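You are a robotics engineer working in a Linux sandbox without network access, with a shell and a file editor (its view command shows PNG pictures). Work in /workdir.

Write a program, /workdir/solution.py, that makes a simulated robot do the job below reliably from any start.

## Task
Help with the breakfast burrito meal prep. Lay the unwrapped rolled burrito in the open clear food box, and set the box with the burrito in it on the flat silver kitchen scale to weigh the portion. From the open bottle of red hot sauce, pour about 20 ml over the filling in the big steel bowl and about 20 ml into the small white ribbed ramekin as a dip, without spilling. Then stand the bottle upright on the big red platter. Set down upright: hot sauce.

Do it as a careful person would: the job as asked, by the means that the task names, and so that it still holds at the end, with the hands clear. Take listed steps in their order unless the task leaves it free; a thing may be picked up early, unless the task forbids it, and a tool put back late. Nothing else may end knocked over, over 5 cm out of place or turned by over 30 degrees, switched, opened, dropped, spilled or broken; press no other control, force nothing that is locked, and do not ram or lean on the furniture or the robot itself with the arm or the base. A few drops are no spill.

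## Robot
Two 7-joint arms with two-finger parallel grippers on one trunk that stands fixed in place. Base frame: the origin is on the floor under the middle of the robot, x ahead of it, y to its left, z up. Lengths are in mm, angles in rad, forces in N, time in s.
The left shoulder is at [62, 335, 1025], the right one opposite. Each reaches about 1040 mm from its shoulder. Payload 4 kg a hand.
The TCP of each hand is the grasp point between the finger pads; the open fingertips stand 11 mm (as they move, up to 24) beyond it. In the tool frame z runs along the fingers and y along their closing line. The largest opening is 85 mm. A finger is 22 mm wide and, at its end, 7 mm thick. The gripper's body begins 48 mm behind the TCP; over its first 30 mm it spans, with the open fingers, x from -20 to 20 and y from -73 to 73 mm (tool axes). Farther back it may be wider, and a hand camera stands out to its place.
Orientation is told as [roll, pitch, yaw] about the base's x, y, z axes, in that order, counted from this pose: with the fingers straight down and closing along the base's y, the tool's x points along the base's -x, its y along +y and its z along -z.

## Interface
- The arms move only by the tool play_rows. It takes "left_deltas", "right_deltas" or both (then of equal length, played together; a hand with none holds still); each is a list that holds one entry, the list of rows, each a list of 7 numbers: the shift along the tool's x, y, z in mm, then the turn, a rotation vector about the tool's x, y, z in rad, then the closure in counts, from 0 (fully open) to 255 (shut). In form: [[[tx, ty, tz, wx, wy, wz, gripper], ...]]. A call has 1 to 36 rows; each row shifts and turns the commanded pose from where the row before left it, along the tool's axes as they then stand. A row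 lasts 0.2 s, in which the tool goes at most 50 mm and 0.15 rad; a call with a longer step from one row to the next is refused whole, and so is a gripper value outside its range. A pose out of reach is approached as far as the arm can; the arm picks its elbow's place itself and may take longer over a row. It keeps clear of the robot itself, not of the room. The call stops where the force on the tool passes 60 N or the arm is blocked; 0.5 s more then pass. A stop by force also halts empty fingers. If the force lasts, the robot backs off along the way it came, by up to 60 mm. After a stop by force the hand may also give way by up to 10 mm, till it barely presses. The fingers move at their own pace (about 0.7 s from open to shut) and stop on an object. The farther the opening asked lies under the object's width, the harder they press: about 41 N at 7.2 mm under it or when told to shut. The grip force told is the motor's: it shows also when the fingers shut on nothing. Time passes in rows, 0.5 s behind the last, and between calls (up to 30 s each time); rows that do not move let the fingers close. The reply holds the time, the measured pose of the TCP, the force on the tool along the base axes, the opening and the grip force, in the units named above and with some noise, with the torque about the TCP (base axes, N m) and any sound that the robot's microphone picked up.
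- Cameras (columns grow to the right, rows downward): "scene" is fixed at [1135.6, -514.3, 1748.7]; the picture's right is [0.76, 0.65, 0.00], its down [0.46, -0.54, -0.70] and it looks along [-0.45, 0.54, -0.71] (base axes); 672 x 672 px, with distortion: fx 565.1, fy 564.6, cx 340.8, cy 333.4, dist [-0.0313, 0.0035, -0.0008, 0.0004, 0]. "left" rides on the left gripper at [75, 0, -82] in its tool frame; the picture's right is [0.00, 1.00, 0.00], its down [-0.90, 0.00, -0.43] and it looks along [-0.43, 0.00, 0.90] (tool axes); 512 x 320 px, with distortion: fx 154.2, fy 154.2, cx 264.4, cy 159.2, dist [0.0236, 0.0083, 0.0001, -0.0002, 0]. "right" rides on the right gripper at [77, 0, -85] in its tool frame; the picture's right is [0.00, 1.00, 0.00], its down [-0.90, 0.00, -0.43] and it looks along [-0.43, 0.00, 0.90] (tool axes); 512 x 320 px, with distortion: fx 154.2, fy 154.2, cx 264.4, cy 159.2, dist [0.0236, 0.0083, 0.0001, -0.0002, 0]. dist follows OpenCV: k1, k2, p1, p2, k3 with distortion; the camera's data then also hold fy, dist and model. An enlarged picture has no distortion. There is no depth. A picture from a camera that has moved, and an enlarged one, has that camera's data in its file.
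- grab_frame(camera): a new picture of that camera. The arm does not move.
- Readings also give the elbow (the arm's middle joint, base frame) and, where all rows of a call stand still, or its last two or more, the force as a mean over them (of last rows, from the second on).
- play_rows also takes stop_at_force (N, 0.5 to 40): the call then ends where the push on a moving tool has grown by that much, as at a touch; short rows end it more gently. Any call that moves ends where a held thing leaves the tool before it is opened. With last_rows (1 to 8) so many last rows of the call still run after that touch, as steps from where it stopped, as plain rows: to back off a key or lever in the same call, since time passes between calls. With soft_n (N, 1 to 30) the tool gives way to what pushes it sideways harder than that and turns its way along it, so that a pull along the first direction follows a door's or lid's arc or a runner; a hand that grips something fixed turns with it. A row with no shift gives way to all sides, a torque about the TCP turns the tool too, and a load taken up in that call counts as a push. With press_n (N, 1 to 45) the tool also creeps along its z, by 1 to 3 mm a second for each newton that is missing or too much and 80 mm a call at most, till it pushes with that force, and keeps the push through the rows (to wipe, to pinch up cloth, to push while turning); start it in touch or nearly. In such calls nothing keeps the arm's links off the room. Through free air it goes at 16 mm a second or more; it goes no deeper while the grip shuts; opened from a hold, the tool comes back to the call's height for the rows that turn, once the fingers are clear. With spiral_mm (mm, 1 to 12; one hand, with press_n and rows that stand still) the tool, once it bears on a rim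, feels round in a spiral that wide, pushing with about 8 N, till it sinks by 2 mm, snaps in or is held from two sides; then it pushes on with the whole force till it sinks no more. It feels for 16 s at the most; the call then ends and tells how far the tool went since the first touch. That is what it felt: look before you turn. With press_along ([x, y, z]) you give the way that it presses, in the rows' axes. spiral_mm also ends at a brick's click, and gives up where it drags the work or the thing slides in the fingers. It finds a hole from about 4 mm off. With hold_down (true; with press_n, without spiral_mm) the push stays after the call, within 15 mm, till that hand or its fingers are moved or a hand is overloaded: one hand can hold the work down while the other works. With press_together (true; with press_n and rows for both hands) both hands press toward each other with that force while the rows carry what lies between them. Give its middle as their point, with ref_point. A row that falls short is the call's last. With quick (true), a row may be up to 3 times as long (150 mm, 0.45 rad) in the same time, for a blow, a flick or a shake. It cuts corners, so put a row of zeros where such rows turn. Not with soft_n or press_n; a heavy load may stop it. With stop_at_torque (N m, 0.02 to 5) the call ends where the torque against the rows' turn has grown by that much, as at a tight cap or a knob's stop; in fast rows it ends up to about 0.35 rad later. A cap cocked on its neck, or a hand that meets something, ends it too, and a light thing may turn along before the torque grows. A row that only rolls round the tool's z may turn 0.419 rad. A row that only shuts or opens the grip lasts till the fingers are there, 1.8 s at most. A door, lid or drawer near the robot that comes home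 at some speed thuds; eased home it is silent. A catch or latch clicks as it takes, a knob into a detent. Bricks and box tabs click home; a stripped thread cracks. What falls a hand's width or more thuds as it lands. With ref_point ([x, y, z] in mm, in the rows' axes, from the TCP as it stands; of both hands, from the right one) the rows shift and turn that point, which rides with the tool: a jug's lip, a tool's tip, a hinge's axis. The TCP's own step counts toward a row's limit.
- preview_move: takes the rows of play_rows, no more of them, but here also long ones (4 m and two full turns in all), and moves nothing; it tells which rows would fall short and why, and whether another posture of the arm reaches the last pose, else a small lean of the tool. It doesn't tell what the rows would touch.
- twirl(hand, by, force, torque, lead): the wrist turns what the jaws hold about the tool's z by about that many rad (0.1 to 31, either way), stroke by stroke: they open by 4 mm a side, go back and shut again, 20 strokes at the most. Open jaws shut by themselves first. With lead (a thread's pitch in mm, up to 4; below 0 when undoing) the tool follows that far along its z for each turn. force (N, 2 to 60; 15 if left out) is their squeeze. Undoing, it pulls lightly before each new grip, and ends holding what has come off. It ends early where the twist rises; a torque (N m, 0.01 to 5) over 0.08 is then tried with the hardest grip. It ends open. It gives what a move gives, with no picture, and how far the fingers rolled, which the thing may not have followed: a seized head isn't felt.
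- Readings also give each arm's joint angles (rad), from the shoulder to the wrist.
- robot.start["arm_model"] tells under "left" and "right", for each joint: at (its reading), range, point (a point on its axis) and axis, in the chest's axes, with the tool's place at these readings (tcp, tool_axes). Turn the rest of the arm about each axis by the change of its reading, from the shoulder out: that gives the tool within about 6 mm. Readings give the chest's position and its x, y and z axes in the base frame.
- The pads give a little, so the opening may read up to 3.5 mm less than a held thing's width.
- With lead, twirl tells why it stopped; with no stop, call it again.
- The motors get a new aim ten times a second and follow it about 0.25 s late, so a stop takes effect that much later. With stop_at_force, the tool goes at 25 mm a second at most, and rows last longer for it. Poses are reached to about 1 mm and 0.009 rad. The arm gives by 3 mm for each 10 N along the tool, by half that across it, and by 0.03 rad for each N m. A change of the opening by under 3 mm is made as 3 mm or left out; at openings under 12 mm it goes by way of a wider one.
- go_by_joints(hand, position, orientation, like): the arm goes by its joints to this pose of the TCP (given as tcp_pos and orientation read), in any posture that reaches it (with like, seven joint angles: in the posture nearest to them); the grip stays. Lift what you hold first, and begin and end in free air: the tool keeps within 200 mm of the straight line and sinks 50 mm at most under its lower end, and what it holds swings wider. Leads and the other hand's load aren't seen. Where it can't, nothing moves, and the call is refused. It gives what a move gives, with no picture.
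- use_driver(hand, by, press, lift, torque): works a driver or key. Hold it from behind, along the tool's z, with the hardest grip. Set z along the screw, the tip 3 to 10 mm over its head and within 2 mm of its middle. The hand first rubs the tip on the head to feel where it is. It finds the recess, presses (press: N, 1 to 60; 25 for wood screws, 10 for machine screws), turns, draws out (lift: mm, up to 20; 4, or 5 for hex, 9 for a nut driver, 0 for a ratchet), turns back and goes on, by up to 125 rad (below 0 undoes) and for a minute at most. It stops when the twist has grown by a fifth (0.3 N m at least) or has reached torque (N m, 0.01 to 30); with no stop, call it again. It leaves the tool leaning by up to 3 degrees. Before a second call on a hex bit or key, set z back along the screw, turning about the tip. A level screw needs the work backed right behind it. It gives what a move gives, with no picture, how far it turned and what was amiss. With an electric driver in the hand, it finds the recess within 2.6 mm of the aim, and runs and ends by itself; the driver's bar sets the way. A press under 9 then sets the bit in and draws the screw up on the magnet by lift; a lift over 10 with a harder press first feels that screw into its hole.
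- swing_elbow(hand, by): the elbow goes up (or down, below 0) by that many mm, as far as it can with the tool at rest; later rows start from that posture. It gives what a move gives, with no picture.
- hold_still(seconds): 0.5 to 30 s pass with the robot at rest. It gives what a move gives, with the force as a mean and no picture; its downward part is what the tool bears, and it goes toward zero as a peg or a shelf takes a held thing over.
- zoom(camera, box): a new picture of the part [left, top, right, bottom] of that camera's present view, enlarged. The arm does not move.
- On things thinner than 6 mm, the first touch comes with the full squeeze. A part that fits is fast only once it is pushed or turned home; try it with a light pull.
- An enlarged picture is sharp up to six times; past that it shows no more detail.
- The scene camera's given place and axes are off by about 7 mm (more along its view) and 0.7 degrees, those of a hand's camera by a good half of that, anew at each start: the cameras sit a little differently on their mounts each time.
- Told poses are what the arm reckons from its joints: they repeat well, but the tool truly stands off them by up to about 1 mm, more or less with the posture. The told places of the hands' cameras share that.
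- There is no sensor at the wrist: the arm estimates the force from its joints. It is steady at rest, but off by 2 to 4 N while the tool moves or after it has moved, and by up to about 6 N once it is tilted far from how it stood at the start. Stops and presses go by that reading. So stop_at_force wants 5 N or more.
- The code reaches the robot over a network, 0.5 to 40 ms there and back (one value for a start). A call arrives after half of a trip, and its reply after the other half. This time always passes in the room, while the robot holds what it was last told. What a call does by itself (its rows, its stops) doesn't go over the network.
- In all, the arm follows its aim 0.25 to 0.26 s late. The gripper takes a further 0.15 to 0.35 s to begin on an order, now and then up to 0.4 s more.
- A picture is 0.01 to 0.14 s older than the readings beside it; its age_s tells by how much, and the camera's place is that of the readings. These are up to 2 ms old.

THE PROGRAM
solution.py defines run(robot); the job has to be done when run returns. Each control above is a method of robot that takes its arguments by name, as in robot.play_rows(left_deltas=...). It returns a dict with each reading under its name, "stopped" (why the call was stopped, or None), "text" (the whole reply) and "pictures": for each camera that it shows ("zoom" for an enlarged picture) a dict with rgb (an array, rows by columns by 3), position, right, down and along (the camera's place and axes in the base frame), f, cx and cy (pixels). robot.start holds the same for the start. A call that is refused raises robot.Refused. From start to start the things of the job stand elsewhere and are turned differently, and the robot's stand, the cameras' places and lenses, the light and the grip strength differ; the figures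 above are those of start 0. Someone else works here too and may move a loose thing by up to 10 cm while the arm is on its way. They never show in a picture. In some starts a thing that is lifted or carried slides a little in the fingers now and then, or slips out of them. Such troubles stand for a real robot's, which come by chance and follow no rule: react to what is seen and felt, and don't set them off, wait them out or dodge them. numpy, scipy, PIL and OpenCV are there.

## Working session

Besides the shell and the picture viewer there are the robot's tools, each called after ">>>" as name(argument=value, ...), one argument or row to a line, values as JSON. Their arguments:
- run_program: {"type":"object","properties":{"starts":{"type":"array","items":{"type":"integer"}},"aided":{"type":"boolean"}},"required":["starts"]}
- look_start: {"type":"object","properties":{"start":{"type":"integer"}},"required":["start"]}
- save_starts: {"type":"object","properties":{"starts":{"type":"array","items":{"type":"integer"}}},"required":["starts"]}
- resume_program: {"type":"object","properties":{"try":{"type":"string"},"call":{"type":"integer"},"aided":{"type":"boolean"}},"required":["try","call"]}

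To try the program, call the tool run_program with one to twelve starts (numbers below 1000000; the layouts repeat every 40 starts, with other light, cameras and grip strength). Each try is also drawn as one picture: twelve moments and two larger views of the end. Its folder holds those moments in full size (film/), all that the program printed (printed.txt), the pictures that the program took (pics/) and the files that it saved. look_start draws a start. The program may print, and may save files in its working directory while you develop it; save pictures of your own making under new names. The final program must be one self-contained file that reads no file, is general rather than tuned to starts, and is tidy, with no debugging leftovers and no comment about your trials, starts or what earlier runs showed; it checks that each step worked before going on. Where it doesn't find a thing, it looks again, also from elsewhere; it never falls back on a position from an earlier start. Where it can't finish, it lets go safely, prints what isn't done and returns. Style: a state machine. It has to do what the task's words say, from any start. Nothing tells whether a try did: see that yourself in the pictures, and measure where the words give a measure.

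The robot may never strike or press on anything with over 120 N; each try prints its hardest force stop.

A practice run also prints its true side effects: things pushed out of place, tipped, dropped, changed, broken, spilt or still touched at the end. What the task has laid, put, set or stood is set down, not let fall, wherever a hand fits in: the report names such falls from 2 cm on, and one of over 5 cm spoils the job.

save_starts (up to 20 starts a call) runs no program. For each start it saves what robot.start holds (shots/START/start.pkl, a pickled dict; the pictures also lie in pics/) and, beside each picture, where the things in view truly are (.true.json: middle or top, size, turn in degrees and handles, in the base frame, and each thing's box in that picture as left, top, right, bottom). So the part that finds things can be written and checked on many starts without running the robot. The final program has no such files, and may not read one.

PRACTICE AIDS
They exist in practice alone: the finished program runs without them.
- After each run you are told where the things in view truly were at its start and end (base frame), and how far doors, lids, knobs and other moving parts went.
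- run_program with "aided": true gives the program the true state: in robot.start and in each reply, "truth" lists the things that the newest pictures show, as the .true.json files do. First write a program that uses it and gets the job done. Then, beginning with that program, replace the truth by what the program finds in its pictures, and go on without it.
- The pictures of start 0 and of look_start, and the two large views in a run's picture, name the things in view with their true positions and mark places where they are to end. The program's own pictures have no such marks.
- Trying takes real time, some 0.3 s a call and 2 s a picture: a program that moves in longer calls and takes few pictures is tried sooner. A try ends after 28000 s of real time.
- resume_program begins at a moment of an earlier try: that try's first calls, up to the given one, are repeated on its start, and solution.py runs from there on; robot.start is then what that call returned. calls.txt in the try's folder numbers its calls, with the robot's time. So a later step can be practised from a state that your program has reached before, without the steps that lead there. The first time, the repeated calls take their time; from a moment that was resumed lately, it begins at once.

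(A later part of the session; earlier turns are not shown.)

>>> run_program(
  starts=[3002,3046,3088,3130,3172,3218,3260,3304,3347,3389,3431,3477],
)

```text
start 3002: the program ran to its end; ended at 420 s after 230 calls; force stops 0; side effects: none; picture: runs/029_start3002/film.png
truly, at the start (base frame, mm): rolled burrito middle [593.0, -420.0, 932.0]; food box top [844.0, -284.0, 914.0], turned -28.0 degrees; food box middle [844.0, -284.0, 940.0], turned -28.0 degrees; kitchen scale pan top [677.0, -168.0, 928.0], turned -135.0 degrees; hot sauce bottle middle [296.0, -597.0, 1001.0], turned 174.0 degrees; steel mixing bowl middle [599.0, -750.0, 963.0], turned 135.0 degrees; ramekin middle [880.0, -528.0, 933.0], turned -48.0 degrees; red platter top [456.0, -412.0, 914.0], turned 135.0 degrees; lid middle [226.0, -552.0, 919.0], turned 135.0 degrees; kitchen scale tare button middle [565.0, -134.0, 929.0], slid to -0.0 (shut 0.0, open 2.0); red platter middle [470.0, -398.0, 922.0], turned 135.0 degrees; kitchen scale middle [665.0, -156.0, 919.0], turned -135.0 degrees
truly, at the end (base frame, mm): rolled burrito middle [673.0, -162.0, 947.0]; food box top [677.0, -162.0, 932.0], turned -45.0 degrees; food box middle [677.0, -162.0, 958.0], turned -45.0 degrees; kitchen scale pan top [677.0, -168.0, 928.0], turned -135.0 degrees; hot sauce bottle middle [474.0, -391.0, 1005.0], turned 83.0 degrees; steel mixing bowl middle [599.0, -750.0, 963.0], turned 135.0 degrees; ramekin middle [880.0, -528.0, 933.0], turned -48.0 degrees; red platter top [456.0, -412.0, 914.0], turned 135.0 degrees; wrapped burrito middle [175.0, -756.0, 953.0]; wrapped burrito middle [201.0, -747.0, 924.0]; serving spoon middle [555.0, -733.0, 999.0], turned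 -21.0 degrees; lid middle [226.0, -552.0, 919.0], turned 135.0 degrees; wrapped burrito middle [149.0, -764.0, 926.0]; freezer bag middle [118.0, -761.0, 927.0]; red platter middle [470.0, -398.0, 922.0], turned 135.0 degrees; cling film sheet middle [332.0, -964.0, 910.0], its own corners [[554.0, -925.0, 910.0], [371.0, -741.0, 910.0], [109.0, -1003.0, 910.0], [293.0, -1186.0, 910.0]], 100% lying open
truly, parts that move: kitchen scale tare button slides from 0 (shut) to 2 (open) mm: -0 at the start, -0 to -0 on the way, -0 at the end; carton flap turns from 48 (shut) to -35 (open) degrees: 0 at the start, 0 to 0 on the way, 0 at the end
POUR: a move was refused: the controller broke the call off; the robot may have moved
Poured about 22 ml into the bowl.
Poured about 20 ml into the ramekin.
The job is done.

start 3046: the program ran to its end; ended at 461 s after 264 calls; force stops 0; side effects: none; picture: runs/029_start3046/film.png
truly, at the start (base frame, mm): rolled burrito middle [716.0, -78.0, 932.0]; food box top [796.0, 209.0, 914.0], turned 51.0 degrees; food box middle [796.0, 209.0, 940.0], turned 51.0 degrees; kitchen scale pan top [598.0, 160.0, 928.0], turned -90.0 degrees; hot sauce bottle middle [641.0, -462.0, 1001.0], turned 114.0 degrees; steel mixing bowl middle [954.0, -307.0, 963.0], turned 180.0 degrees; ramekin middle [1006.0, 102.0, 933.0], turned 135.0 degrees; red platter top [614.0, -169.0, 914.0], turned 180.0 degrees; kitchen scale tare button middle [494.0, 105.0, 929.0], slid to -0.0 (shut 0.0, open 2.0); kitchen scale middle [580.0, 160.0, 919.0], turned -90.0 degrees; red platter middle [614.0, -149.0, 922.0], turned 180.0 degrees; lid middle [550.0, -430.0, 919.0], turned 180.0 degrees
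truly, at the end (base frame, mm): rolled burrito middle [604.0, 168.0, 947.0]; food box top [596.0, 160.0, 932.0], turned 1.0 degrees; food box middle [596.0, 160.0, 958.0], turned 1.0 degrees; kitchen scale pan top [598.0, 160.0, 928.0], turned -90.0 degrees; hot sauce bottle middle [614.0, -146.0, 1005.0], turned 140.0 degrees; steel mixing bowl middle [954.0, -307.0, 963.0], turned 180.0 degrees; ramekin middle [1006.0, 102.0, 933.0], turned 135.0 degrees; red platter top [614.0, -169.0, 914.0], turned 180.0 degrees
truly, parts that move: kitchen scale tare button slides from 0 (shut) to 2 (open) mm: -0 at the start, -0 to -0 on the way, -0 at the end; carton flap turns from 48 (shut) to -35 (open) degrees: 0 at the start, 0 to 0 on the way, 0 at the end
POUR: a move was refused: the controller broke the call off; the robot may have moved
Poured about 18 ml into the bowl.
Poured about 19 ml into the ramekin.
The job is done.

start 3088: the program ran to its end; ended at 526 s after 297 calls; force stops 0; side effects: none; picture: runs/029_start3088/film.png
truly, at the start (base frame, mm): rolled burrito middle [766.0, 122.0, 932.0]; food box top [862.0, 483.0, 914.0], turned -83.0 degrees; food box middle [862.0, 483.0, 940.0], turned -83.0 degrees; kitchen scale pan top [648.0, 360.0, 928.0], turned -90.0 degrees; hot sauce bottle middle [661.0, -230.0, 1001.0], turned -88.0 degrees; steel mixing bowl middle [1004.0, -107.0, 963.0], turned 180.0 degrees; ramekin middle [930.0, 150.0, 933.0], turned 180.0 degrees; red platter top [664.0, 31.0, 914.0], turned 180.0 degrees; kitchen scale tare button middle [544.0, 305.0, 929.0], slid to -0.0 (shut 0.0, open 2.0); lid middle [600.0, -230.0, 919.0], turned 180.0 degrees; red platter middle [664.0, 51.0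, 922.0], turned 180.0 degrees
truly, at the end (base frame, mm): rolled burrito middle [654.0, 369.0, 947.0]; food box top [653.0, 364.0, 932.0], turned 0.0 degrees; food box middle [653.0, 364.0, 958.0], turned 0.0 degrees; kitchen scale pan top [648.0, 360.0, 928.0], turned -90.0 degrees; hot sauce bottle middle [666.0, 51.0, 1005.0], turned -69.0 degrees; steel mixing bowl middle [1004.0, -107.0, 963.0], turned 180.0 degrees; ramekin middle [930.0, 150.0, 933.0], turned 180.0 degrees; red platter top [664.0, 31.0, 914.0], turned 180.0 degrees
truly, parts that move: kitchen scale tare button slides from 0 (shut) to 2 (open) mm: -0 at the start, -0 to -0 on the way, -0 at the end; carton flap turns from 48 (shut) to -35 (open) degrees: 0 at the start, 0 to 0 on the way, 0 at the end
POUR: the bottle has slid in the fingers
POUR: the bottle has slid in the fingers
POUR: a move was refused: the controller broke the call off; the robot may have moved
Poured about 20 ml into the bowl.
Poured about 20 ml into the ramekin.
The job is done.

start 3130: the program ran to its end; ended at 410 s after 228 calls; force stops 0; side effects: none; picture: runs/029_start3130/film.png
truly, at the start (base frame, mm): rolled burrito middle [766.0, 172.0, 932.0]; food box top [856.0, 452.0, 914.0], turned 118.0 degrees; food box middle [856.0, 452.0, 940.0], turned 118.0 degrees; kitchen scale pan top [648.0, 410.0, 928.0], turned -90.0 degrees; hot sauce bottle middle [681.0, -209.0, 1001.0], turned 153.0 degrees; steel mixing bowl middle [1004.0, -57.0, 963.0], turned 180.0 degrees; ramekin middle [948.0, 233.0, 933.0], turned -173.0 degrees; red platter top [664.0, 81.0, 914.0], turned 180.0 degrees; lid middle [600.0, -180.0, 919.0], turned 180.0 degrees; kitchen scale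 tare button middle [544.0, 355.0, 929.0], slid to -0.0 (shut 0.0, open 2.0)
truly, at the end (base frame, mm): rolled burrito middle [652.0, 416.0, 947.0]; food box top [646.0, 408.0, 932.0], turned 180.0 degrees; food box middle [646.0, 408.0, 958.0], turned 180.0 degrees; kitchen scale pan top [648.0, 410.0, 928.0], turned -90.0 degrees; hot sauce bottle middle [663.0, 99.0, 1005.0], turned 174.0 degrees; steel mixing bowl middle [1004.0, -57.0, 963.0], turned 180.0 degrees; ramekin middle [948.0, 233.0, 933.0], turned -173.0 degrees; red platter top [664.0, 81.0, 914.0], turned 180.0 degrees
truly, parts that move: kitchen scale tare button slides from 0 (shut) to 2 (open) mm: -0 at the start, -0 to -0 on the way, -0 at the end
POUR: a move was refused: the controller broke the call off; the robot may have moved
Poured about 22 ml into the bowl.
Poured about 20 ml into the ramekin.
The job is done.

start 3172: the program ran to its end; ended at 466 s after 263 calls; force stops 0; side effects: none; picture: runs/029_start3172/film.png
truly, at the start (base frame, mm): rolled burrito middle [561.0, 451.0, 932.0]; food box top [507.0, 832.0, 914.0], turned 156.0 degrees; food box middle [507.0, 832.0, 940.0], turned 156.0 degrees; kitchen scale pan top [310.0, 536.0, 928.0], turned -45.0 degrees; hot sauce bottle middle [764.0, 196.0, 1001.0], turned 112.0 degrees; steel mixing bowl middle [891.0, 458.0, 963.0], turned -135.0 degrees; ramekin middle [711.0, 774.0, 933.0], turned -29.0 degrees; red platter top [554.0, 315.0, 914.0], turned -135.0 degrees; kitchen scale tare button middle [275.0, 424.0, 929.0], slid to -0.0 (shut 0.0, open 2.0); kitchen scale middle [297.0, 523.0, 919.0], turned -45.0 degrees; red platter middle [539.0, 329.0, 922.0], turned -135.0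 degrees; lid middle [693.0, 85.0, 919.0], turned -135.0 degrees
truly, at the end (base frame, mm): rolled burrito middle [306.0, 526.0, 947.0]; food box top [307.0, 537.0, 932.0], turned -134.0 degrees; food box middle [307.0, 537.0, 958.0], turned -134.0 degrees; kitchen scale pan top [310.0, 536.0, 928.0], turned -45.0 degrees; hot sauce bottle middle [540.0, 326.0, 1005.0], turned 173.0 degrees; steel mixing bowl middle [891.0, 458.0, 963.0], turned -135.0 degrees; ramekin middle [711.0, 774.0, 933.0], turned -29.0 degrees; red platter top [554.0, 315.0, 914.0], turned -135.0 degrees; kitchen scale middle [297.0, 523.0, 919.0], turned -45.0 degrees; kitchen scale tare button middle [275.0, 424.0, 929.0], slid to -0.0 (shut 0.0, open 2.0)
truly, parts that move: kitchen scale tare button slides from 0 (shut) to 2 (open) mm: -0 at the start, -0 to -0 on the way, -0 at the end
TAKE_BOX: the box is not in the fingers
POUR: a move was refused: the controller broke the call off; the robot may have moved
Poured about 20 ml into the bowl.
Poured about 21 ml into the ramekin.
The job is done.

start 3218: the program ran to its end; ended at 315 s after 187 calls; force stops 0; side effects: none; picture: runs/029_start3218/film.png
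truly, at the start (base frame, mm): rolled burrito middle [716.0, 72.0, 932.0]; food box top [933.0, 349.0, 914.0], turned -177.0 degrees; food box middle [933.0, 349.0, 940.0], turned -177.0 degrees; kitchen scale pan top [598.0, 310.0, 928.0], turned -90.0 degrees; hot sauce bottle middle [666.0, -262.0, 1001.0], turned 162.0 degrees; steel mixing bowl middle [954.0, -157.0, 963.0], turned 180.0 degrees; ramekin middle [963.0, 203.0, 933.0], turned -24.0 degrees; red platter top [614.0, -19.0, 914.0], turned 180.0 degrees; kitchen scale tare button middle [494.0, 255.0, 929.0], slid to -0.0 (shut 0.0, open 2.0); lid middle [550.0, -280.0, 919.0], turned 180.0 degrees; kitchen scale middle [580.0, 310.0, 919.0], turned -90.0 degrees; red platter middle [614.0, 1.0, 922.0], turned 180.0 degrees
truly, at the end (base frame, mm): rolled burrito middle [606.0, 315.0, 947.0]; food box top [599.0, 309.0, 932.0], turned 180.0 degrees; food box middle [599.0, 309.0, 958.0], turned 180.0 degrees; kitchen scale pan top [598.0, 310.0, 928.0], turned -90.0 degrees; hot sauce bottle middle [618.0, -1.0, 1005.0], turned 175.0 degrees; steel mixing bowl middle [954.0, -157.0, 963.0], turned 180.0 degrees; ramekin middle [963.0, 203.0, 933.0], turned -24.0 degrees; red platter top [614.0, -19.0, 914.0], turned 180.0 degrees
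truly, parts that move: kitchen scale tare button slides from 0 (shut) to 2 (open) mm: -0 at the start, -0 to -0 on the way, -0 at the end
Poured about 21 ml into the bowl.
Poured about 20 ml into the ramekin.
The job is done.

start 3260: the program ran to its end; ended at 441 s after 250 calls; force stops 0; side effects: none; picture: runs/029_start3260/film.png
truly, at the start (base frame, mm): rolled burrito middle [716.0, 22.0, 932.0]; food box top [947.0, 372.0, 914.0], turned 136.0 degrees; food box middle [947.0, 372.0, 940.0], turned 136.0 degrees; kitchen scale pan top [598.0, 260.0, 928.0], turned -90.0 degrees; hot sauce bottle middle [628.0, -323.0, 1001.0], turned 177.0 degrees; steel mixing bowl middle [954.0, -207.0, 963.0], turned 180.0 degrees; ramekin middle [916.0, 120.0, 933.0], turned -94.0 degrees; red platter top [614.0, -69.0, 914.0], turned 180.0 degrees; kitchen scale tare button middle [494.0, 205.0, 929.0], slid to -0.0 (shut 0.0, open 2.0); kitchen scale middle [580.0, 260.0, 919.0], turned -90.0 degrees; red platter middle [614.0, -49.0, 922.0], turned 180.0 degrees; lid middle [550.0, -330.0, 919.0], turned 180.0 degrees
truly, at the end (base frame, mm): rolled burrito middle [601.0, 266.0, 947.0]; food box top [597.0, 260.0, 932.0], turned 180.0 degrees; food box middle [597.0, 260.0, 958.0], turned 180.0 degrees; kitchen scale pan top [598.0, 260.0, 928.0], turned -90.0 degrees; hot sauce bottle middle [617.0, -52.0, 1005.0], turned -169.0 degrees; steel mixing bowl middle [954.0, -207.0, 963.0], turned 180.0 degrees; ramekin middle [916.0, 120.0, 933.0], turned -94.0 degrees; red platter top [614.0, -69.0, 914.0], turned 180.0 degrees
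truly, parts that move: kitchen scale tare button slides from 0 (shut) to 2 (open) mm: -0 at the start, -0 to -0 on the way, -0 at the end; island right drawer slides from 0 (shut) to 360 (open) mm: 0 at the start, 0 to 0 on the way, 0 at the end; island middle top drawer slides from 0 (shut) to 360 (open) mm: 0 at the start, 0 to 0 on the way, 0 at the end
STAGE_BOX: the left arm fell short of its aim
RECOVER: the left arm stopped: stopped in row 10 (left hand): the held thing left the tool; the commanded pose is now the measured one
POUR: a move was refused: the controller broke the call off; the robot may have moved
Poured about 18 ml into the bowl.
Poured about 20 ml into the ramekin.
The job is done.

start 3304: the program ran to its end; ended at 413 s after 240 calls; force stops 0; side effects: none; picture: runs/029_start3304/film.png
truly, at the start (base frame, mm): rolled burrito middle [716.0, 172.0, 932.0]; food box top [922.0, 477.0, 914.0], turned -100.0 degrees; food box middle [922.0, 477.0, 940.0], turned -100.0 degrees; kitchen scale pan top [598.0, 410.0, 928.0], turned -90.0 degrees; hot sauce bottle middle [694.0, -178.0, 1001.0], turned 122.0 degrees; steel mixing bowl middle [954.0, -57.0, 963.0], turned 180.0 degrees; ramekin middle [892.0, 180.0, 933.0], turned -20.0 degrees; red platter top [614.0, 81.0, 914.0], turned 180.0 degrees; lid middle [550.0, -180.0, 919.0], turned 180.0 degrees; kitchen scale tare button middle [494.0, 355.0, 929.0], slid to -0.0 (shut 0.0, open 2.0); red platter middle [614.0, 101.0, 922.0], turned 180.0 degrees
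truly, at the end (base frame, mm): rolled burrito middle [599.0, 416.0, 947.0]; food box top [595.0, 412.0, 932.0], turned 0.0 degrees; food box middle [595.0, 412.0, 958.0], turned 0.0 degrees; kitchen scale pan top [598.0, 410.0, 928.0], turned -90.0 degrees; hot sauce bottle middle [614.0, 104.0, 1005.0], turned 162.0 degrees; steel mixing bowl middle [954.0, -57.0, 963.0], turned 180.0 degrees; ramekin middle [892.0, 180.0, 933.0], turned -20.0 degrees; red platter top [614.0, 81.0, 914.0], turned 180.0 degrees
truly, parts that move: kitchen scale tare button slides from 0 (shut) to 2 (open) mm: -0 at the start, -0 to -0 on the way, -0 at the end
POUR: a move was refused: the controller broke the call off; the robot may have moved
Poured about 18 ml into the bowl.
Poured about 19 ml into the ramekin.
The job is done.

start 3347: the program ran to its end; ended at 415 s after 230 calls; force stops 0; side effects: none; picture: runs/029_start3347/film.png
truly, at the start (base frame, mm): rolled burrito middle [716.0, 172.0, 932.0]; food box top [794.0, 571.0, 914.0], turned 111.0 degrees; food box middle [794.0, 571.0, 940.0], turned 111.0 degrees; kitchen scale pan top [598.0, 410.0, 928.0], turned -90.0 degrees; hot sauce bottle middle [498.0, -142.0, 1001.0], turned 3.0 degrees; steel mixing bowl middle [954.0, -56.0, 963.0], turned 180.0 degrees; ramekin middle [932.0, 281.0, 933.0], turned 108.0 degrees; red platter top [614.0, 81.0, 914.0], turned 180.0 degrees; kitchen scale tare button middle [494.0, 355.0, 929.0], slid to -0.0 (shut 0.0, open 2.0); lid middle [550.0, -180.0, 919.0], turned -180.0 degrees; red platter middle [614.0, 101.0, 922.0], turned 180.0 degrees
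truly, at the end (base frame, mm): rolled burrito middle [603.0, 417.0, 947.0]; food box top [599.0, 411.0, 932.0], turned 180.0 degrees; food box middle [599.0, 411.0, 958.0], turned 180.0 degrees; kitchen scale pan top [598.0, 410.0, 928.0], turned -90.0 degrees; hot sauce bottle middle [615.0, 99.0, 1005.0], turned 47.0 degrees; steel mixing bowl middle [954.0, -56.0, 963.0], turned 180.0 degrees; ramekin middle [932.0, 281.0, 933.0], turned 108.0 degrees; red platter top [614.0, 81.0, 914.0], turned -180.0 degrees
truly, parts that move: kitchen scale tare button slides from 0 (shut) to 2 (open) mm: -0 at the start, -0 to -0 on the way, -0 at the end; island right drawer slides from 0 (shut) to 360 (open) mm: 0 at the start, 0 to 0 on the way, 0 at the end
POUR: a move was refused: the controller broke the call off; the robot may have moved
Poured about 19 ml into the bowl.
Poured about 20 ml into the ramekin.
The job is done.

start 3389: the program ran to its end; ended at 316 s after 192 calls; force stops 0; side effects: none; picture: runs/029_start3389/film.png
truly, at the start (base frame, mm): rolled burrito middle [716.0, 122.0, 932.0]; food box top [865.0, 475.0, 914.0], turned -176.0 degrees; food box middle [865.0, 475.0, 940.0], turned -176.0 degrees; kitchen scale pan top [598.0, 360.0, 928.0], turned -90.0 degrees; hot sauce bottle middle [613.0, -195.0, 1001.0], turned -81.0 degrees; steel mixing bowl middle [954.0, -107.0, 963.0], turned 180.0 degrees; ramekin middle [917.0, 241.0, 933.0], turned -103.0 degrees; red platter top [614.0, 31.0, 914.0], turned 180.0 degrees; kitchen scale tare button middle [494.0, 305.0, 929.0], slid to -0.0 (shut 0.0, open 2.0); lid middle [550.0, -230.0, 919.0], turned 180.0 degrees; red platter middle [614.0, 51.0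, 922.0], turned 180.0 degrees; kitchen scale middle [580.0, 360.0, 919.0], turned -90.0 degrees
truly, at the end (base frame, mm): rolled burrito middle [603.0, 366.0, 947.0]; food box top [595.0, 359.0, 932.0], turned -177.0 degrees; food box middle [595.0, 359.0, 958.0], turned -177.0 degrees; kitchen scale pan top [598.0, 360.0, 928.0], turned -90.0 degrees; hot sauce bottle middle [615.0, 48.0, 1005.0], turned -61.0 degrees; steel mixing bowl middle [954.0, -107.0, 963.0], turned 180.0 degrees; ramekin middle [917.0, 241.0, 933.0], turned -103.0 degrees; red platter top [614.0, 31.0, 914.0], turned 180.0 degrees
truly, parts that move: kitchen scale tare button slides from 0 (shut) to 2 (open) mm: -0 at the start, -0 to -0 on the way, -0 at the end
Poured about 19 ml into the bowl.
Poured about 18 ml into the ramekin.
The job is done.

start 3431: the program ran to its end; ended at 392 s after 230 calls; force stops 0; side effects: none; picture: runs/029_start3431/film.png
truly, at the start (base frame, mm): rolled burrito middle [716.0, 122.0, 932.0]; food box top [881.0, 394.0, 914.0], turned 36.0 degrees; food box middle [881.0, 394.0, 940.0], turned 36.0 degrees; kitchen scale pan top [598.0, 360.0, 928.0], turned -90.0 degrees; hot sauce bottle middle [613.0, -195.0, 1001.0], turned 103.0 degrees; steel mixing bowl middle [954.0, -107.0, 963.0], turned 180.0 degrees; ramekin middle [992.0, 232.0, 933.0], turned 140.0 degrees; red platter top [614.0, 31.0, 914.0], turned 180.0 degrees; kitchen scale tare button middle [494.0, 305.0, 929.0], slid to -0.0 (shut 0.0, open 2.0); lid middle [550.0, -230.0, 919.0], turned 180.0 degrees; red platter middle [614.0, 51.0, 922.0], turned 180.0 degrees; kitchen scale middle [580.0, 360.0, 919.0], turned -90.0 degrees
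truly, at the end (base frame, mm): rolled burrito middle [603.0, 366.0, 947.0]; food box top [597.0, 358.0, 932.0], turned 1.0 degrees; food box middle [597.0, 358.0, 958.0], turned 1.0 degrees; kitchen scale pan top [598.0, 360.0, 928.0], turned -90.0 degrees; hot sauce bottle middle [616.0, 51.0, 1005.0], turned 123.0 degrees; steel mixing bowl middle [954.0, -107.0, 963.0], turned 180.0 degrees; ramekin middle [992.0, 232.0, 933.0], turned 140.0 degrees; red platter top [614.0, 31.0, 914.0], turned 180.0 degrees
truly, parts that move: kitchen scale tare button slides from 0 (shut) to 2 (open) mm: -0 at the start, -0 to -0 on the way, -0 at the end; island right drawer slides from 0 (shut) to 360 (open) mm: 0 at the start, 0 to 0 on the way, 0 at the end
POUR: a move was refused: the controller broke the call off; the robot may have moved
Poured about 21 ml into the bowl.
Poured about 21 ml into the ramekin.
The job is done.

start 3477: the program ran to its end; ended at 318 s after 196 calls; force stops 0; side effects: none; picture: runs/029_start3477/film.png
truly, at the start (base frame, mm): rolled burrito middle [716.0, 122.0, 932.0]; food box top [967.0, 267.0, 914.0], turned 176.0 degrees; food box middle [967.0, 267.0, 940.0], turned 176.0 degrees; kitchen scale pan top [598.0, 360.0, 928.0], turned -90.0 degrees; hot sauce bottle middle [713.0, -225.0, 1001.0], turned -94.0 degrees; steel mixing bowl middle [954.0, -107.0, 963.0], turned 180.0 degrees; ramekin middle [880.0, 150.0, 933.0], turned 180.0 degrees; red platter top [614.0, 31.0, 914.0], turned 180.0 degrees; kitchen scale tare button middle [494.0, 305.0, 929.0], slid to -0.0 (shut 0.0, open 2.0); lid middle [550.0, -230.0, 919.0], turned 180.0 degrees; kitchen scale middle [580.0, 360.0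, 919.0], turned -90.0 degrees; red platter middle [614.0, 51.0, 922.0], turned 180.0 degrees
truly, at the end (base frame, mm): rolled burrito middle [602.0, 368.0, 947.0]; food box top [598.0, 362.0, 932.0], turned 180.0 degrees; food box middle [598.0, 362.0, 958.0], turned 180.0 degrees; kitchen scale pan top [598.0, 360.0, 928.0], turned -90.0 degrees; hot sauce bottle middle [615.0, 51.0, 1005.0], turned -100.0 degrees; steel mixing bowl middle [954.0, -107.0, 963.0], turned 180.0 degrees; ramekin middle [880.0, 150.0, 933.0], turned 180.0 degrees; red platter top [614.0, 31.0, 914.0], turned 180.0 degrees
truly, parts that move: kitchen scale tare button slides from 0 (shut) to 2 (open) mm: -0 at the start, -0 to -0 on the way, -0 at the end
Poured about 20 ml into the bowl.
Poured about 21 ml into the ramekin.
The job is done.
```

```bash
cd /workdir; ls runs | tail -30; ls runs/029_start3002; cat runs/029_start3002/printed.txt; cat runs/029_start3002/calls.txt | head -150
```

```text
026_start1433
026_start1479
027_start2000
027_start2002
027_start2006
027_start2009
027_start2013
027_start2017
027_start2022
027_start2025
028_start2022
028_start2041
028_start2047
028_start2049
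028_start2053
028_start2057
028_start2065
028_start2080
029_start3002
029_start3046
029_start3088
029_start3130
029_start3172
029_start3218
029_start3260
029_start3304
029_start3347
029_start3389
029_start3431
029_start3477
calls.txt
film
film.png
pics
printed.txt
solution.py
POUR: a move was refused: the controller broke the call off; the robot may have moved
Poured about 22 ml into the bowl.
Poured about 20 ml into the ramekin.
The job is done.
1 0.1 s grab_frame
2 0.1 s grab_frame
3 1.1 s grab_frame
4 2.8 s preview_move
5 10.3 s go_by_joints
6 10.3 s preview_move
7 18.4 s go_by_joints
8 18.4 s zoom
9 18.5 s preview_move
10 23.4 s play_rows
11 23.4 s zoom
12 53.4 s preview_move
13 57.8 s play_rows
14 57.8 s zoom
15 58.5 s preview_move
16 60.2 s play_rows
17 60.2 s zoom
18 60.6 s preview_move
19 64.9 s play_rows
20 64.9 s zoom
21 65.8 s preview_move
22 68.3 s play_rows
23 68.3 s zoom
24 71.5 s play_rows
25 74.4 s play_rows
26 75.7 s play_rows
27 77.4 s play_rows
28 82.9 s play_rows
29 84.4 s play_rows
30 86.5 s play_rows
31 87.8 s play_rows
32 89.9 s play_rows
33 89.9 s zoom
34 90.8 s preview_move
35 92.9 s play_rows
36 92.9 s zoom
37 93.8 s preview_move
38 95.7 s play_rows
39 95.7 s zoom
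40 96.4 s preview_move
41 101.2 s play_rows
42 101.2 s zoom
43 103.3 s play_rows
44 106.1 s play_rows
45 107.4 s play_rows
46 108.5 s play_rows
47 110.2 s play_rows
48 116.5 s play_rows
49 116.5 s zoom
50 118.8 s play_rows
51 121.9 s play_rows
52 123.0 s play_rows
53 124.5 s play_rows
54 125.4 s play_rows
55 126.7 s play_rows
56 127.8 s play_rows
57 129.7 s play_rows
58 129.7 s zoom
59 130.5 s zoom
60 131.0 s preview_move
61 134.2 s play_rows
62 134.2 s zoom
63 135.8 s preview_move
64 138.5 s play_rows
65 138.5 s zoom
66 139.1 s zoom
67 139.4 s preview_move
68 141.9 s play_rows
69 141.9 s zoom
70 144.0 s play_rows
71 146.9 s play_rows
72 148.2 s play_rows
73 149.9 s play_rows
74 154.0 s play_rows
75 154.0 s zoom
76 156.5 s play_rows
77 158.6 s play_rows
78 159.9 s play_rows
79 162.0 s play_rows
80 162.0 s zoom
81 162.8 s preview_move
82 166.1 s play_rows
83 166.1 s zoom
84 166.2 s preview_move
85 168.9 s play_rows
86 168.9 s zoom
87 169.1 s preview_move
88 172.2 s play_rows
89 172.2 s zoom
90 174.0 s preview_move
91 177.7 s play_rows
92 179.2 s play_rows
93 186.0 s go_by_joints
94 187.5 s play_rows
95 187.5 s zoom
96 193.3 s play_rows
97 193.3 s zoom
98 194.9 s play_rows
99 197.8 s play_rows
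100 200.0 s play_rows
101 201.5 s play_rows
102 201.5 s zoom
103 203.2 s preview_move
104 209.8 s play_rows
105 209.9 s zoom
106 209.9 s zoom
107 212.4 s play_rows
108 213.1 s play_rows
109 213.1 s zoom
110 214.2 s play_rows
111 214.2 s zoom
112 215.4 s play_rows
113 215.4 s zoom
114 216.1 s play_rows
115 216.1 s zoom
116 216.8 s play_rows
117 216.8 s zoom
118 217.6 s play_rows
119 217.6 s zoom
120 218.3 s play_rows
121 218.3 s zoom
122 219.0 s play_rows
123 219.0 s zoom
124 219.7 s play_rows
125 219.7 s zoom
126 220.4 s play_rows
127 220.5 s zoom
128 221.2 s play_rows
129 221.2 s zoom
130 224.3 s play_rows
131 224.3 s zoom
132 224.3 s zoom
133 227.7 s play_rows
134 228.8 s play_rows
135 229.5 s play_rows
136 230.2 s play_rows
137 230.9 s play_rows
138 231.6 s play_rows
139 246.4 s play_rows
140 250.7 s play_rows
141 251.8 s play_rows
142 256.3 s play_rows
143 258.2 s play_rows
144 260.3 s play_rows
145 260.4 s preview_move
146 265.4 s play_rows
147 265.4 s zoom
148 265.5 s preview_move
149 268.2 s play_rows
150 268.2 s zoom
```

```bash
cd /workdir; cat src/a_base.py
```

```text
"""Burrito meal prep: box the burrito, weigh it, pour two portions of hot sauce.

Lengths are in mm and in the base frame. Angles are in rad, except the bottle's
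tilt while pouring, which is in degrees.
"""
from collections import Counter
from contextlib import suppress
from enum import Enum, auto
from itertools import chain, product
from operator import itemgetter
from typing import NamedTuple

import cv2
import numpy as np
from scipy.spatial.transform import Rotation

# ------------------------------------------------------------------ the things

COUNTER = 910.0
PLATTER_FLOOR, PLATTER_RIM = 914.0, 934.0
PLATTER_FLAT = 135.0                    # radius of its level middle
SCALE_SIZE, PAN = (220.0, 170.0), 928.0
PAN_OFFSET = 18.0                       # from the scale's middle, away from its display
BOX_RIM, BOX_FLOOR, BOX_HEIGHT = (162.0, 90.0), (130.0, 58.0), 61.0
BOX_DRAFT = np.radians(7)
BURRITO_SIZE, BURRITO_HEIGHT = (105.0, 47.0), 39.0
BOWL_RADIUS, BOWL_RIM, FILLING = 157.0, 1015.0, 985.0
SPOON_REACH, SPOON_TOP = 215.0, 1045.0  # how far its handle stands out of the bowl
RAMEKIN_RADIUS, RAMEKIN_HEIGHT = 45.0, 46.0
BOTTLE_RADIUS, BOTTLE_HEIGHT = 23.0, 183.0
COLLAR_HEIGHT, COLLAR_RADIUS = 166.0, 13.1
NAMES = ("platter", "bowl", "scale", "ramekin", "burrito", "bottle", "box")

# The bottle's content in ml: what it keeps back at a tilt, and what it holds
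# when the sauce creeps to within TONGUE_GAP of the collar at a tilt.
KEPT_TILT = (80.0, 86.0, 89.0, 91.0, 93.0, 95.0, 97.0, 99.2, 104.0, 112.0)
KEPT_ML = (140.0, 97.0, 72.0, 54.4, 39.0, 26.5, 17.3, 11.3, 4.0, 0.0)
TONGUE_TILT = (76.0, 84.0, 87.0, 89.0, 92.0, 95.0, 102.0)
TONGUE_ML = (140.0, 96.0, 74.2, 61.0, 43.2, 28.7, 7.0)
TONGUE_GAP = 21.0
PORTION = 20.0

# ------------------------------------------------------------------- the robot

SIDES = {"left": 1, "right": -1}
UPPER_ARM, FOREARM, WRIST_TO_TCP = 420.8, 314.4, 309.5
FULL_OPENING = 85.0
FINGERS_DOWN = np.diag([-1.0, 1.0, -1.0])
CAMERA_MOUNT = np.array([76.0, 0.0, -83.0])
# Balls (x, y, z, radius) in tool axes that fill the hand behind its fingers.
HAND_BALLS = np.array([
    [0, 53, -60, 20], [0, -53, -60, 20], [0, 0, -95, 38], [0, 0, -160, 46], [0, 0, -235, 46],
    [0, 0, -310, 50], [-38, 0, -105, 27], [80, 0, -100, 24], [55, 0, -150, 30]], float)

UP = np.array([0.0, 0.0, 1.0])
rad = np.radians


class Trouble(Exception):
    """A step did not go as it should."""


class FellShort(Trouble):
    """An arm did not get as far as it was told to."""


def tongue_tilt(content):
    return np.interp(content, TONGUE_ML[::-1], TONGUE_TILT[::-1])


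def keeping_tilt(content):
    return np.interp(content, KEPT_ML[::-1], KEPT_TILT[::-1])


# -------------------------------------------------------------------- geometry

def heading(angle):
    return np.array([np.cos(angle), np.sin(angle), 0.0])


def bearing(vector):
    return np.arctan2(vector[1], vector[0])


def flat_distance(a, b):
    return np.hypot(a[0] - b[0], a[1] - b[1])


def at_height(point, z):
    return np.array([point[0], point[1], z])


def wrap(angle, period=2 * np.pi):
    return (angle + period / 2) % period - period / 2


def about(axis, angle):
    return cv2.Rodrigues(np.asarray(axis, float) * angle)[0]


def turn_between(a, b):
    """The rotation vector, in the axes a, that leads to the axes b."""
    return Rotation.from_matrix(a.T @ b).as_rotvec()


def tool_axes(azimuth, pitch):
    """Fingers along the azimuth and pitched down, closing level, camera on top."""
    z = heading(azimuth) * np.cos(pitch) - UP * np.sin(pitch)
    y = heading(azimuth - np.pi / 2)
    return np.column_stack([np.cross(y, z), y, z])


def oblong(size, corner, spacing):
    """Points round a rectangle with rounded corners, and the outward normals there."""
    angles = np.concatenate([np.linspace(k, k + 1, 24) for k in range(4)]) * np.pi / 2
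    quarters = np.repeat([[1, 1], [-1, 1], [-1, -1], [1, -1]], 24, axis=0)
    ring = quarters * (np.array(size) / 2 - corner) + corner * np.c_[np.cos(angles), np.sin(angles)]
    ring, angles = np.vstack([ring, ring[:1]]), np.append(angles, 2 * np.pi)
    run = np.append(0, np.cumsum(np.linalg.norm(np.diff(ring, axis=0), axis=1)))
    stops = np.linspace(0, run[-1], int(run[-1] / spacing), endpoint=False)
    x, y, normal = (np.interp(stops, run, values) for values in (ring[:, 0], ring[:, 1], angles))
    return np.c_[x, y, 0 * x], np.c_[np.cos(normal), np.sin(normal), 0 * x]


class Place(NamedTuple):
    """Where a thing is: the middle of its foot, and the direction of its length."""
    p: np.ndarray
    yaw: float = 0.0

    def at(self, local):
        return self.p + np.asarray(local, float) @ about(UP, self.yaw).T


class Pose(NamedTuple):
    """The TCP and the tool's axes."""
    p: np.ndarray
    R: np.ndarray

    def at(self, local):
        return self.p + np.asarray(local, float) @ self.R.T

    def local(self, point):
        return (point - self.p) @ self.R

    def moved(self, shift):
        return Pose(self.p + shift, self.R)

    def back(self, distance):
        return self.moved(-distance * self.R[:, 2])

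    def toward(self, other, part):
        return Pose(self.p + part * (other.p - self.p),
                    self.R @ about(turn_between(self.R, other.R), part))

    def carrying(self, source, goal):
        """The pose that brings a thing, gripped like this at source, to goal."""
        turn = about(UP, goal.yaw - source.yaw)
        return Pose(goal.p + turn @ (self.p - source.p), turn @ self.R)


# -------------------------------------------------------------------- the arms

class Link:
    """The robot, with its latest readings."""

    def __init__(self, robot):
        self.robot = robot
        self.readings = robot.start

    def act(self, control, **arguments):
        try:
            self.readings = getattr(self.robot, control)(**arguments)
        except self.robot.Refused as refusal:
            raise Trouble(f"a move was refused: {refusal}") from None
        return self.readings["stopped"]

    def wait(self, seconds):
        self.act("hold_still", seconds=seconds)

    def picture(self, camera, box=None):
        if box is None:
            return self.robot.grab_frame(camera=camera)["pictures"][camera]
        return self.robot.zoom(camera=camera, box=[int(edge) for edge in box])["pictures"]["zoom"]


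class Arm:
    """One arm: what it can reach, and how it is moved."""

    def __init__(self, link, side):
        self.link, self.side, self.sign = link, side, SIDES[side]
        self.shoulder = np.array([60.0, 330.0 * self.sign, 1025.0])
        self.aim = self.pose
        self.closure = 0

    def reading(self, name):
        return self.link.readings[f"{self.side}_{name}"]

    @property
    def pose(self):
        turn = Rotation.from_euler("xyz", self.reading("orientation")).as_matrix()
        return Pose(np.array(self.reading("tcp_pos"), float), turn @ FINGERS_DOWN)

    @property
    def commanded(self):
        """The pose from which rows count: the last aim, unless the TCP is measured to have drifted from it."""
        drift = self.pose.p - self.aim.p
        return self.aim.moved(drift) if np.linalg.norm(drift) > 1.8 else self.aim

    def azimuth_of(self, point):
        return bearing(point - self.shoulder)

    def stretch(self, pose):
        return np.linalg.norm(pose.back(WRIST_TO_TCP).p - self.shoulder)

    def joints(self, pose):
        """Joint angles for a pose, with the elbow up and the forearm least twisted."""
        wrist = pose.back(WRIST_TO_TCP).p - self.shoulder
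        cosine = (wrist @ wrist - UPPER_ARM ** 2 - FOREARM ** 2) / (2 * UPPER_ARM * FOREARM)
        elbow = np.arccos(np.clip(cosine, -1, 1))
        lift = (np.arctan2(np.hypot(*wrist[:2]), wrist[2])
                - np.arctan2(FOREARM * np.sin(elbow), UPPER_ARM + FOREARM * np.cos(elbow)))
        rest = (about(UP, bearing(wrist)) @ about([0, 1, 0], lift + elbow)).T @ pose.R @ about(UP, np.pi)
        twist = wrap(np.arctan2(rest[1, 2], rest[0, 2]), np.pi)
        rest = about(UP, -twist) @ rest
        bend, roll = np.arctan2(rest[0, 2], rest[2, 2]), np.arctan2(rest[1, 0], rest[1, 1])
        return np.array([-self.sign * bearing(wrist), lift, 0.0, elbow,
                         self.sign * twist, bend, self.sign * roll])

    def wound_up(self):
        """Whether the shoulder has turned so far from its plain posture that its range may run out."""
        return abs(self.reading("joint angles")[0] - self.joints(self.aim)[0]) > 1.6

    def strain(self, pose):
        """Near 0 for an easy pose, about 1 for a hard one, infinite out of reach."""
        stretch = self.stretch(pose)
        if not 270 < stretch < 725:
            return np.inf
        bend, roll = np.abs(self.joints(pose)[5:])
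        if bend > 1.95 or roll > 2.8:
            return np.inf
        return (max(0, stretch - 640) / 70) ** 2 + (max(0, bend - 1.6) / 0.3) ** 2

    def within_reach(self, pose):
        """The pose, drawn in toward the shoulder as far as is needed to reach it."""
        wrist = pose.back(WRIST_TO_TCP).p - self.shoulder
        excess = np.hypot(*wrist[:2]) - np.sqrt(max(0, 726 ** 2 - wrist[2] ** 2))
        return pose.moved(-max(0, excess) * heading(bearing(wrist)))

    def row(self, a, b):
        return [*map(float, a.local(b.p)), *map(float, turn_between(a.R, b.R)), self.closure]

    def rows(self, way, step, turn):
        """Rows from the commanded pose through the poses of the way, eased at both ends."""
        way = [self.commanded, *way]
        spans = [max(np.linalg.norm(b.p - a.p) / step, np.linalg.norm(turn_between(a.R, b.R)) / turn, 1e-6)
                 for a, b in zip(way, way[1:])]
        marks = np.append(0, np.cumsum(spans))
        count = 1 if marks[-1] < 0.5 else int(np.ceil(marks[-1])) + 2
        pace = np.minimum(3, np.minimum(np.arange(1, count + 1), np.arange(count, 0, -1)))
        poses = [way[0]]
        for index in np.interp(np.cumsum(pace) / pace.sum() * marks[-1], marks, range(len(way))):
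            leg = min(int(index), len(spans) - 1)
            poses.append(way[leg].toward(way[leg + 1], index - leg))
        return [self.row(a, b) for a, b in zip(poses, poses[1:])]

    def can_follow(self, way):
        way = [self.commanded, *way]
        rows = [self.row(a, b) for a, b in zip(way, way[1:])]
        try:
            reply = self.link.robot.preview_move(**{f"{self.side}_deltas": [rows]})
        except self.link.robot.Refused:
            return False
        return "fall short" not in reply["text"]

    def play(self, rows, **options):
        for first in range(0, len(rows), 36):
            stopped = self.link.act("play_rows", **{f"{self.side}_deltas": [rows[first:first + 36]]}, **options)
            if stopped:
                self.aim = self.pose
                return stopped
        return None

    def glide(self, *way, step=35.0, turn=0.11):
        """Go through the poses in straight lines."""
        rows, self.aim = self.rows(way, step, turn), way[-1]
        stopped = self.play(rows)
        if stopped:
            raise Trouble(f"the {self.side} arm stopped: {stopped}")
        if np.linalg.norm(self.pose.p - self.aim.p) > 8:
            self.aim = self.pose
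            raise FellShort(f"the {self.side} arm fell short of its aim")

    def feel(self, goal, step=5.0, force=8.0):
        """Go toward the pose until something is touched; tell how much of the way is left."""
        rows, self.aim = self.rows([goal], step, 0.05), goal
        self.play(rows, stop_at_force=force)
        return np.linalg.norm(self.pose.p - goal.p)

    def swing(self, goal):
        """Go to a pose in free air by the joints."""
        self.link.act("go_by_joints", hand=self.side, position=goal.p.tolist(),
                      orientation=Rotation.from_matrix(goal.R @ FINGERS_DOWN).as_euler("xyz").tolist(),
                      like=self.joints(goal).tolist())
        self.aim = self.pose
        if self.link.readings["stopped"]:
            raise Trouble(f"the {self.side} arm stopped: {self.link.readings['stopped']}")

    def set_opening(self, width):
        """Ask for an opening; the fingers take it with the next rows."""
        self.closure = int(round(255 * (1 - width / FULL_OPENING)))

    def grip(self, width):
        self.set_opening(width)
        self.play([[0, 0, 0, 0, 0, 0, self.closure]])
```

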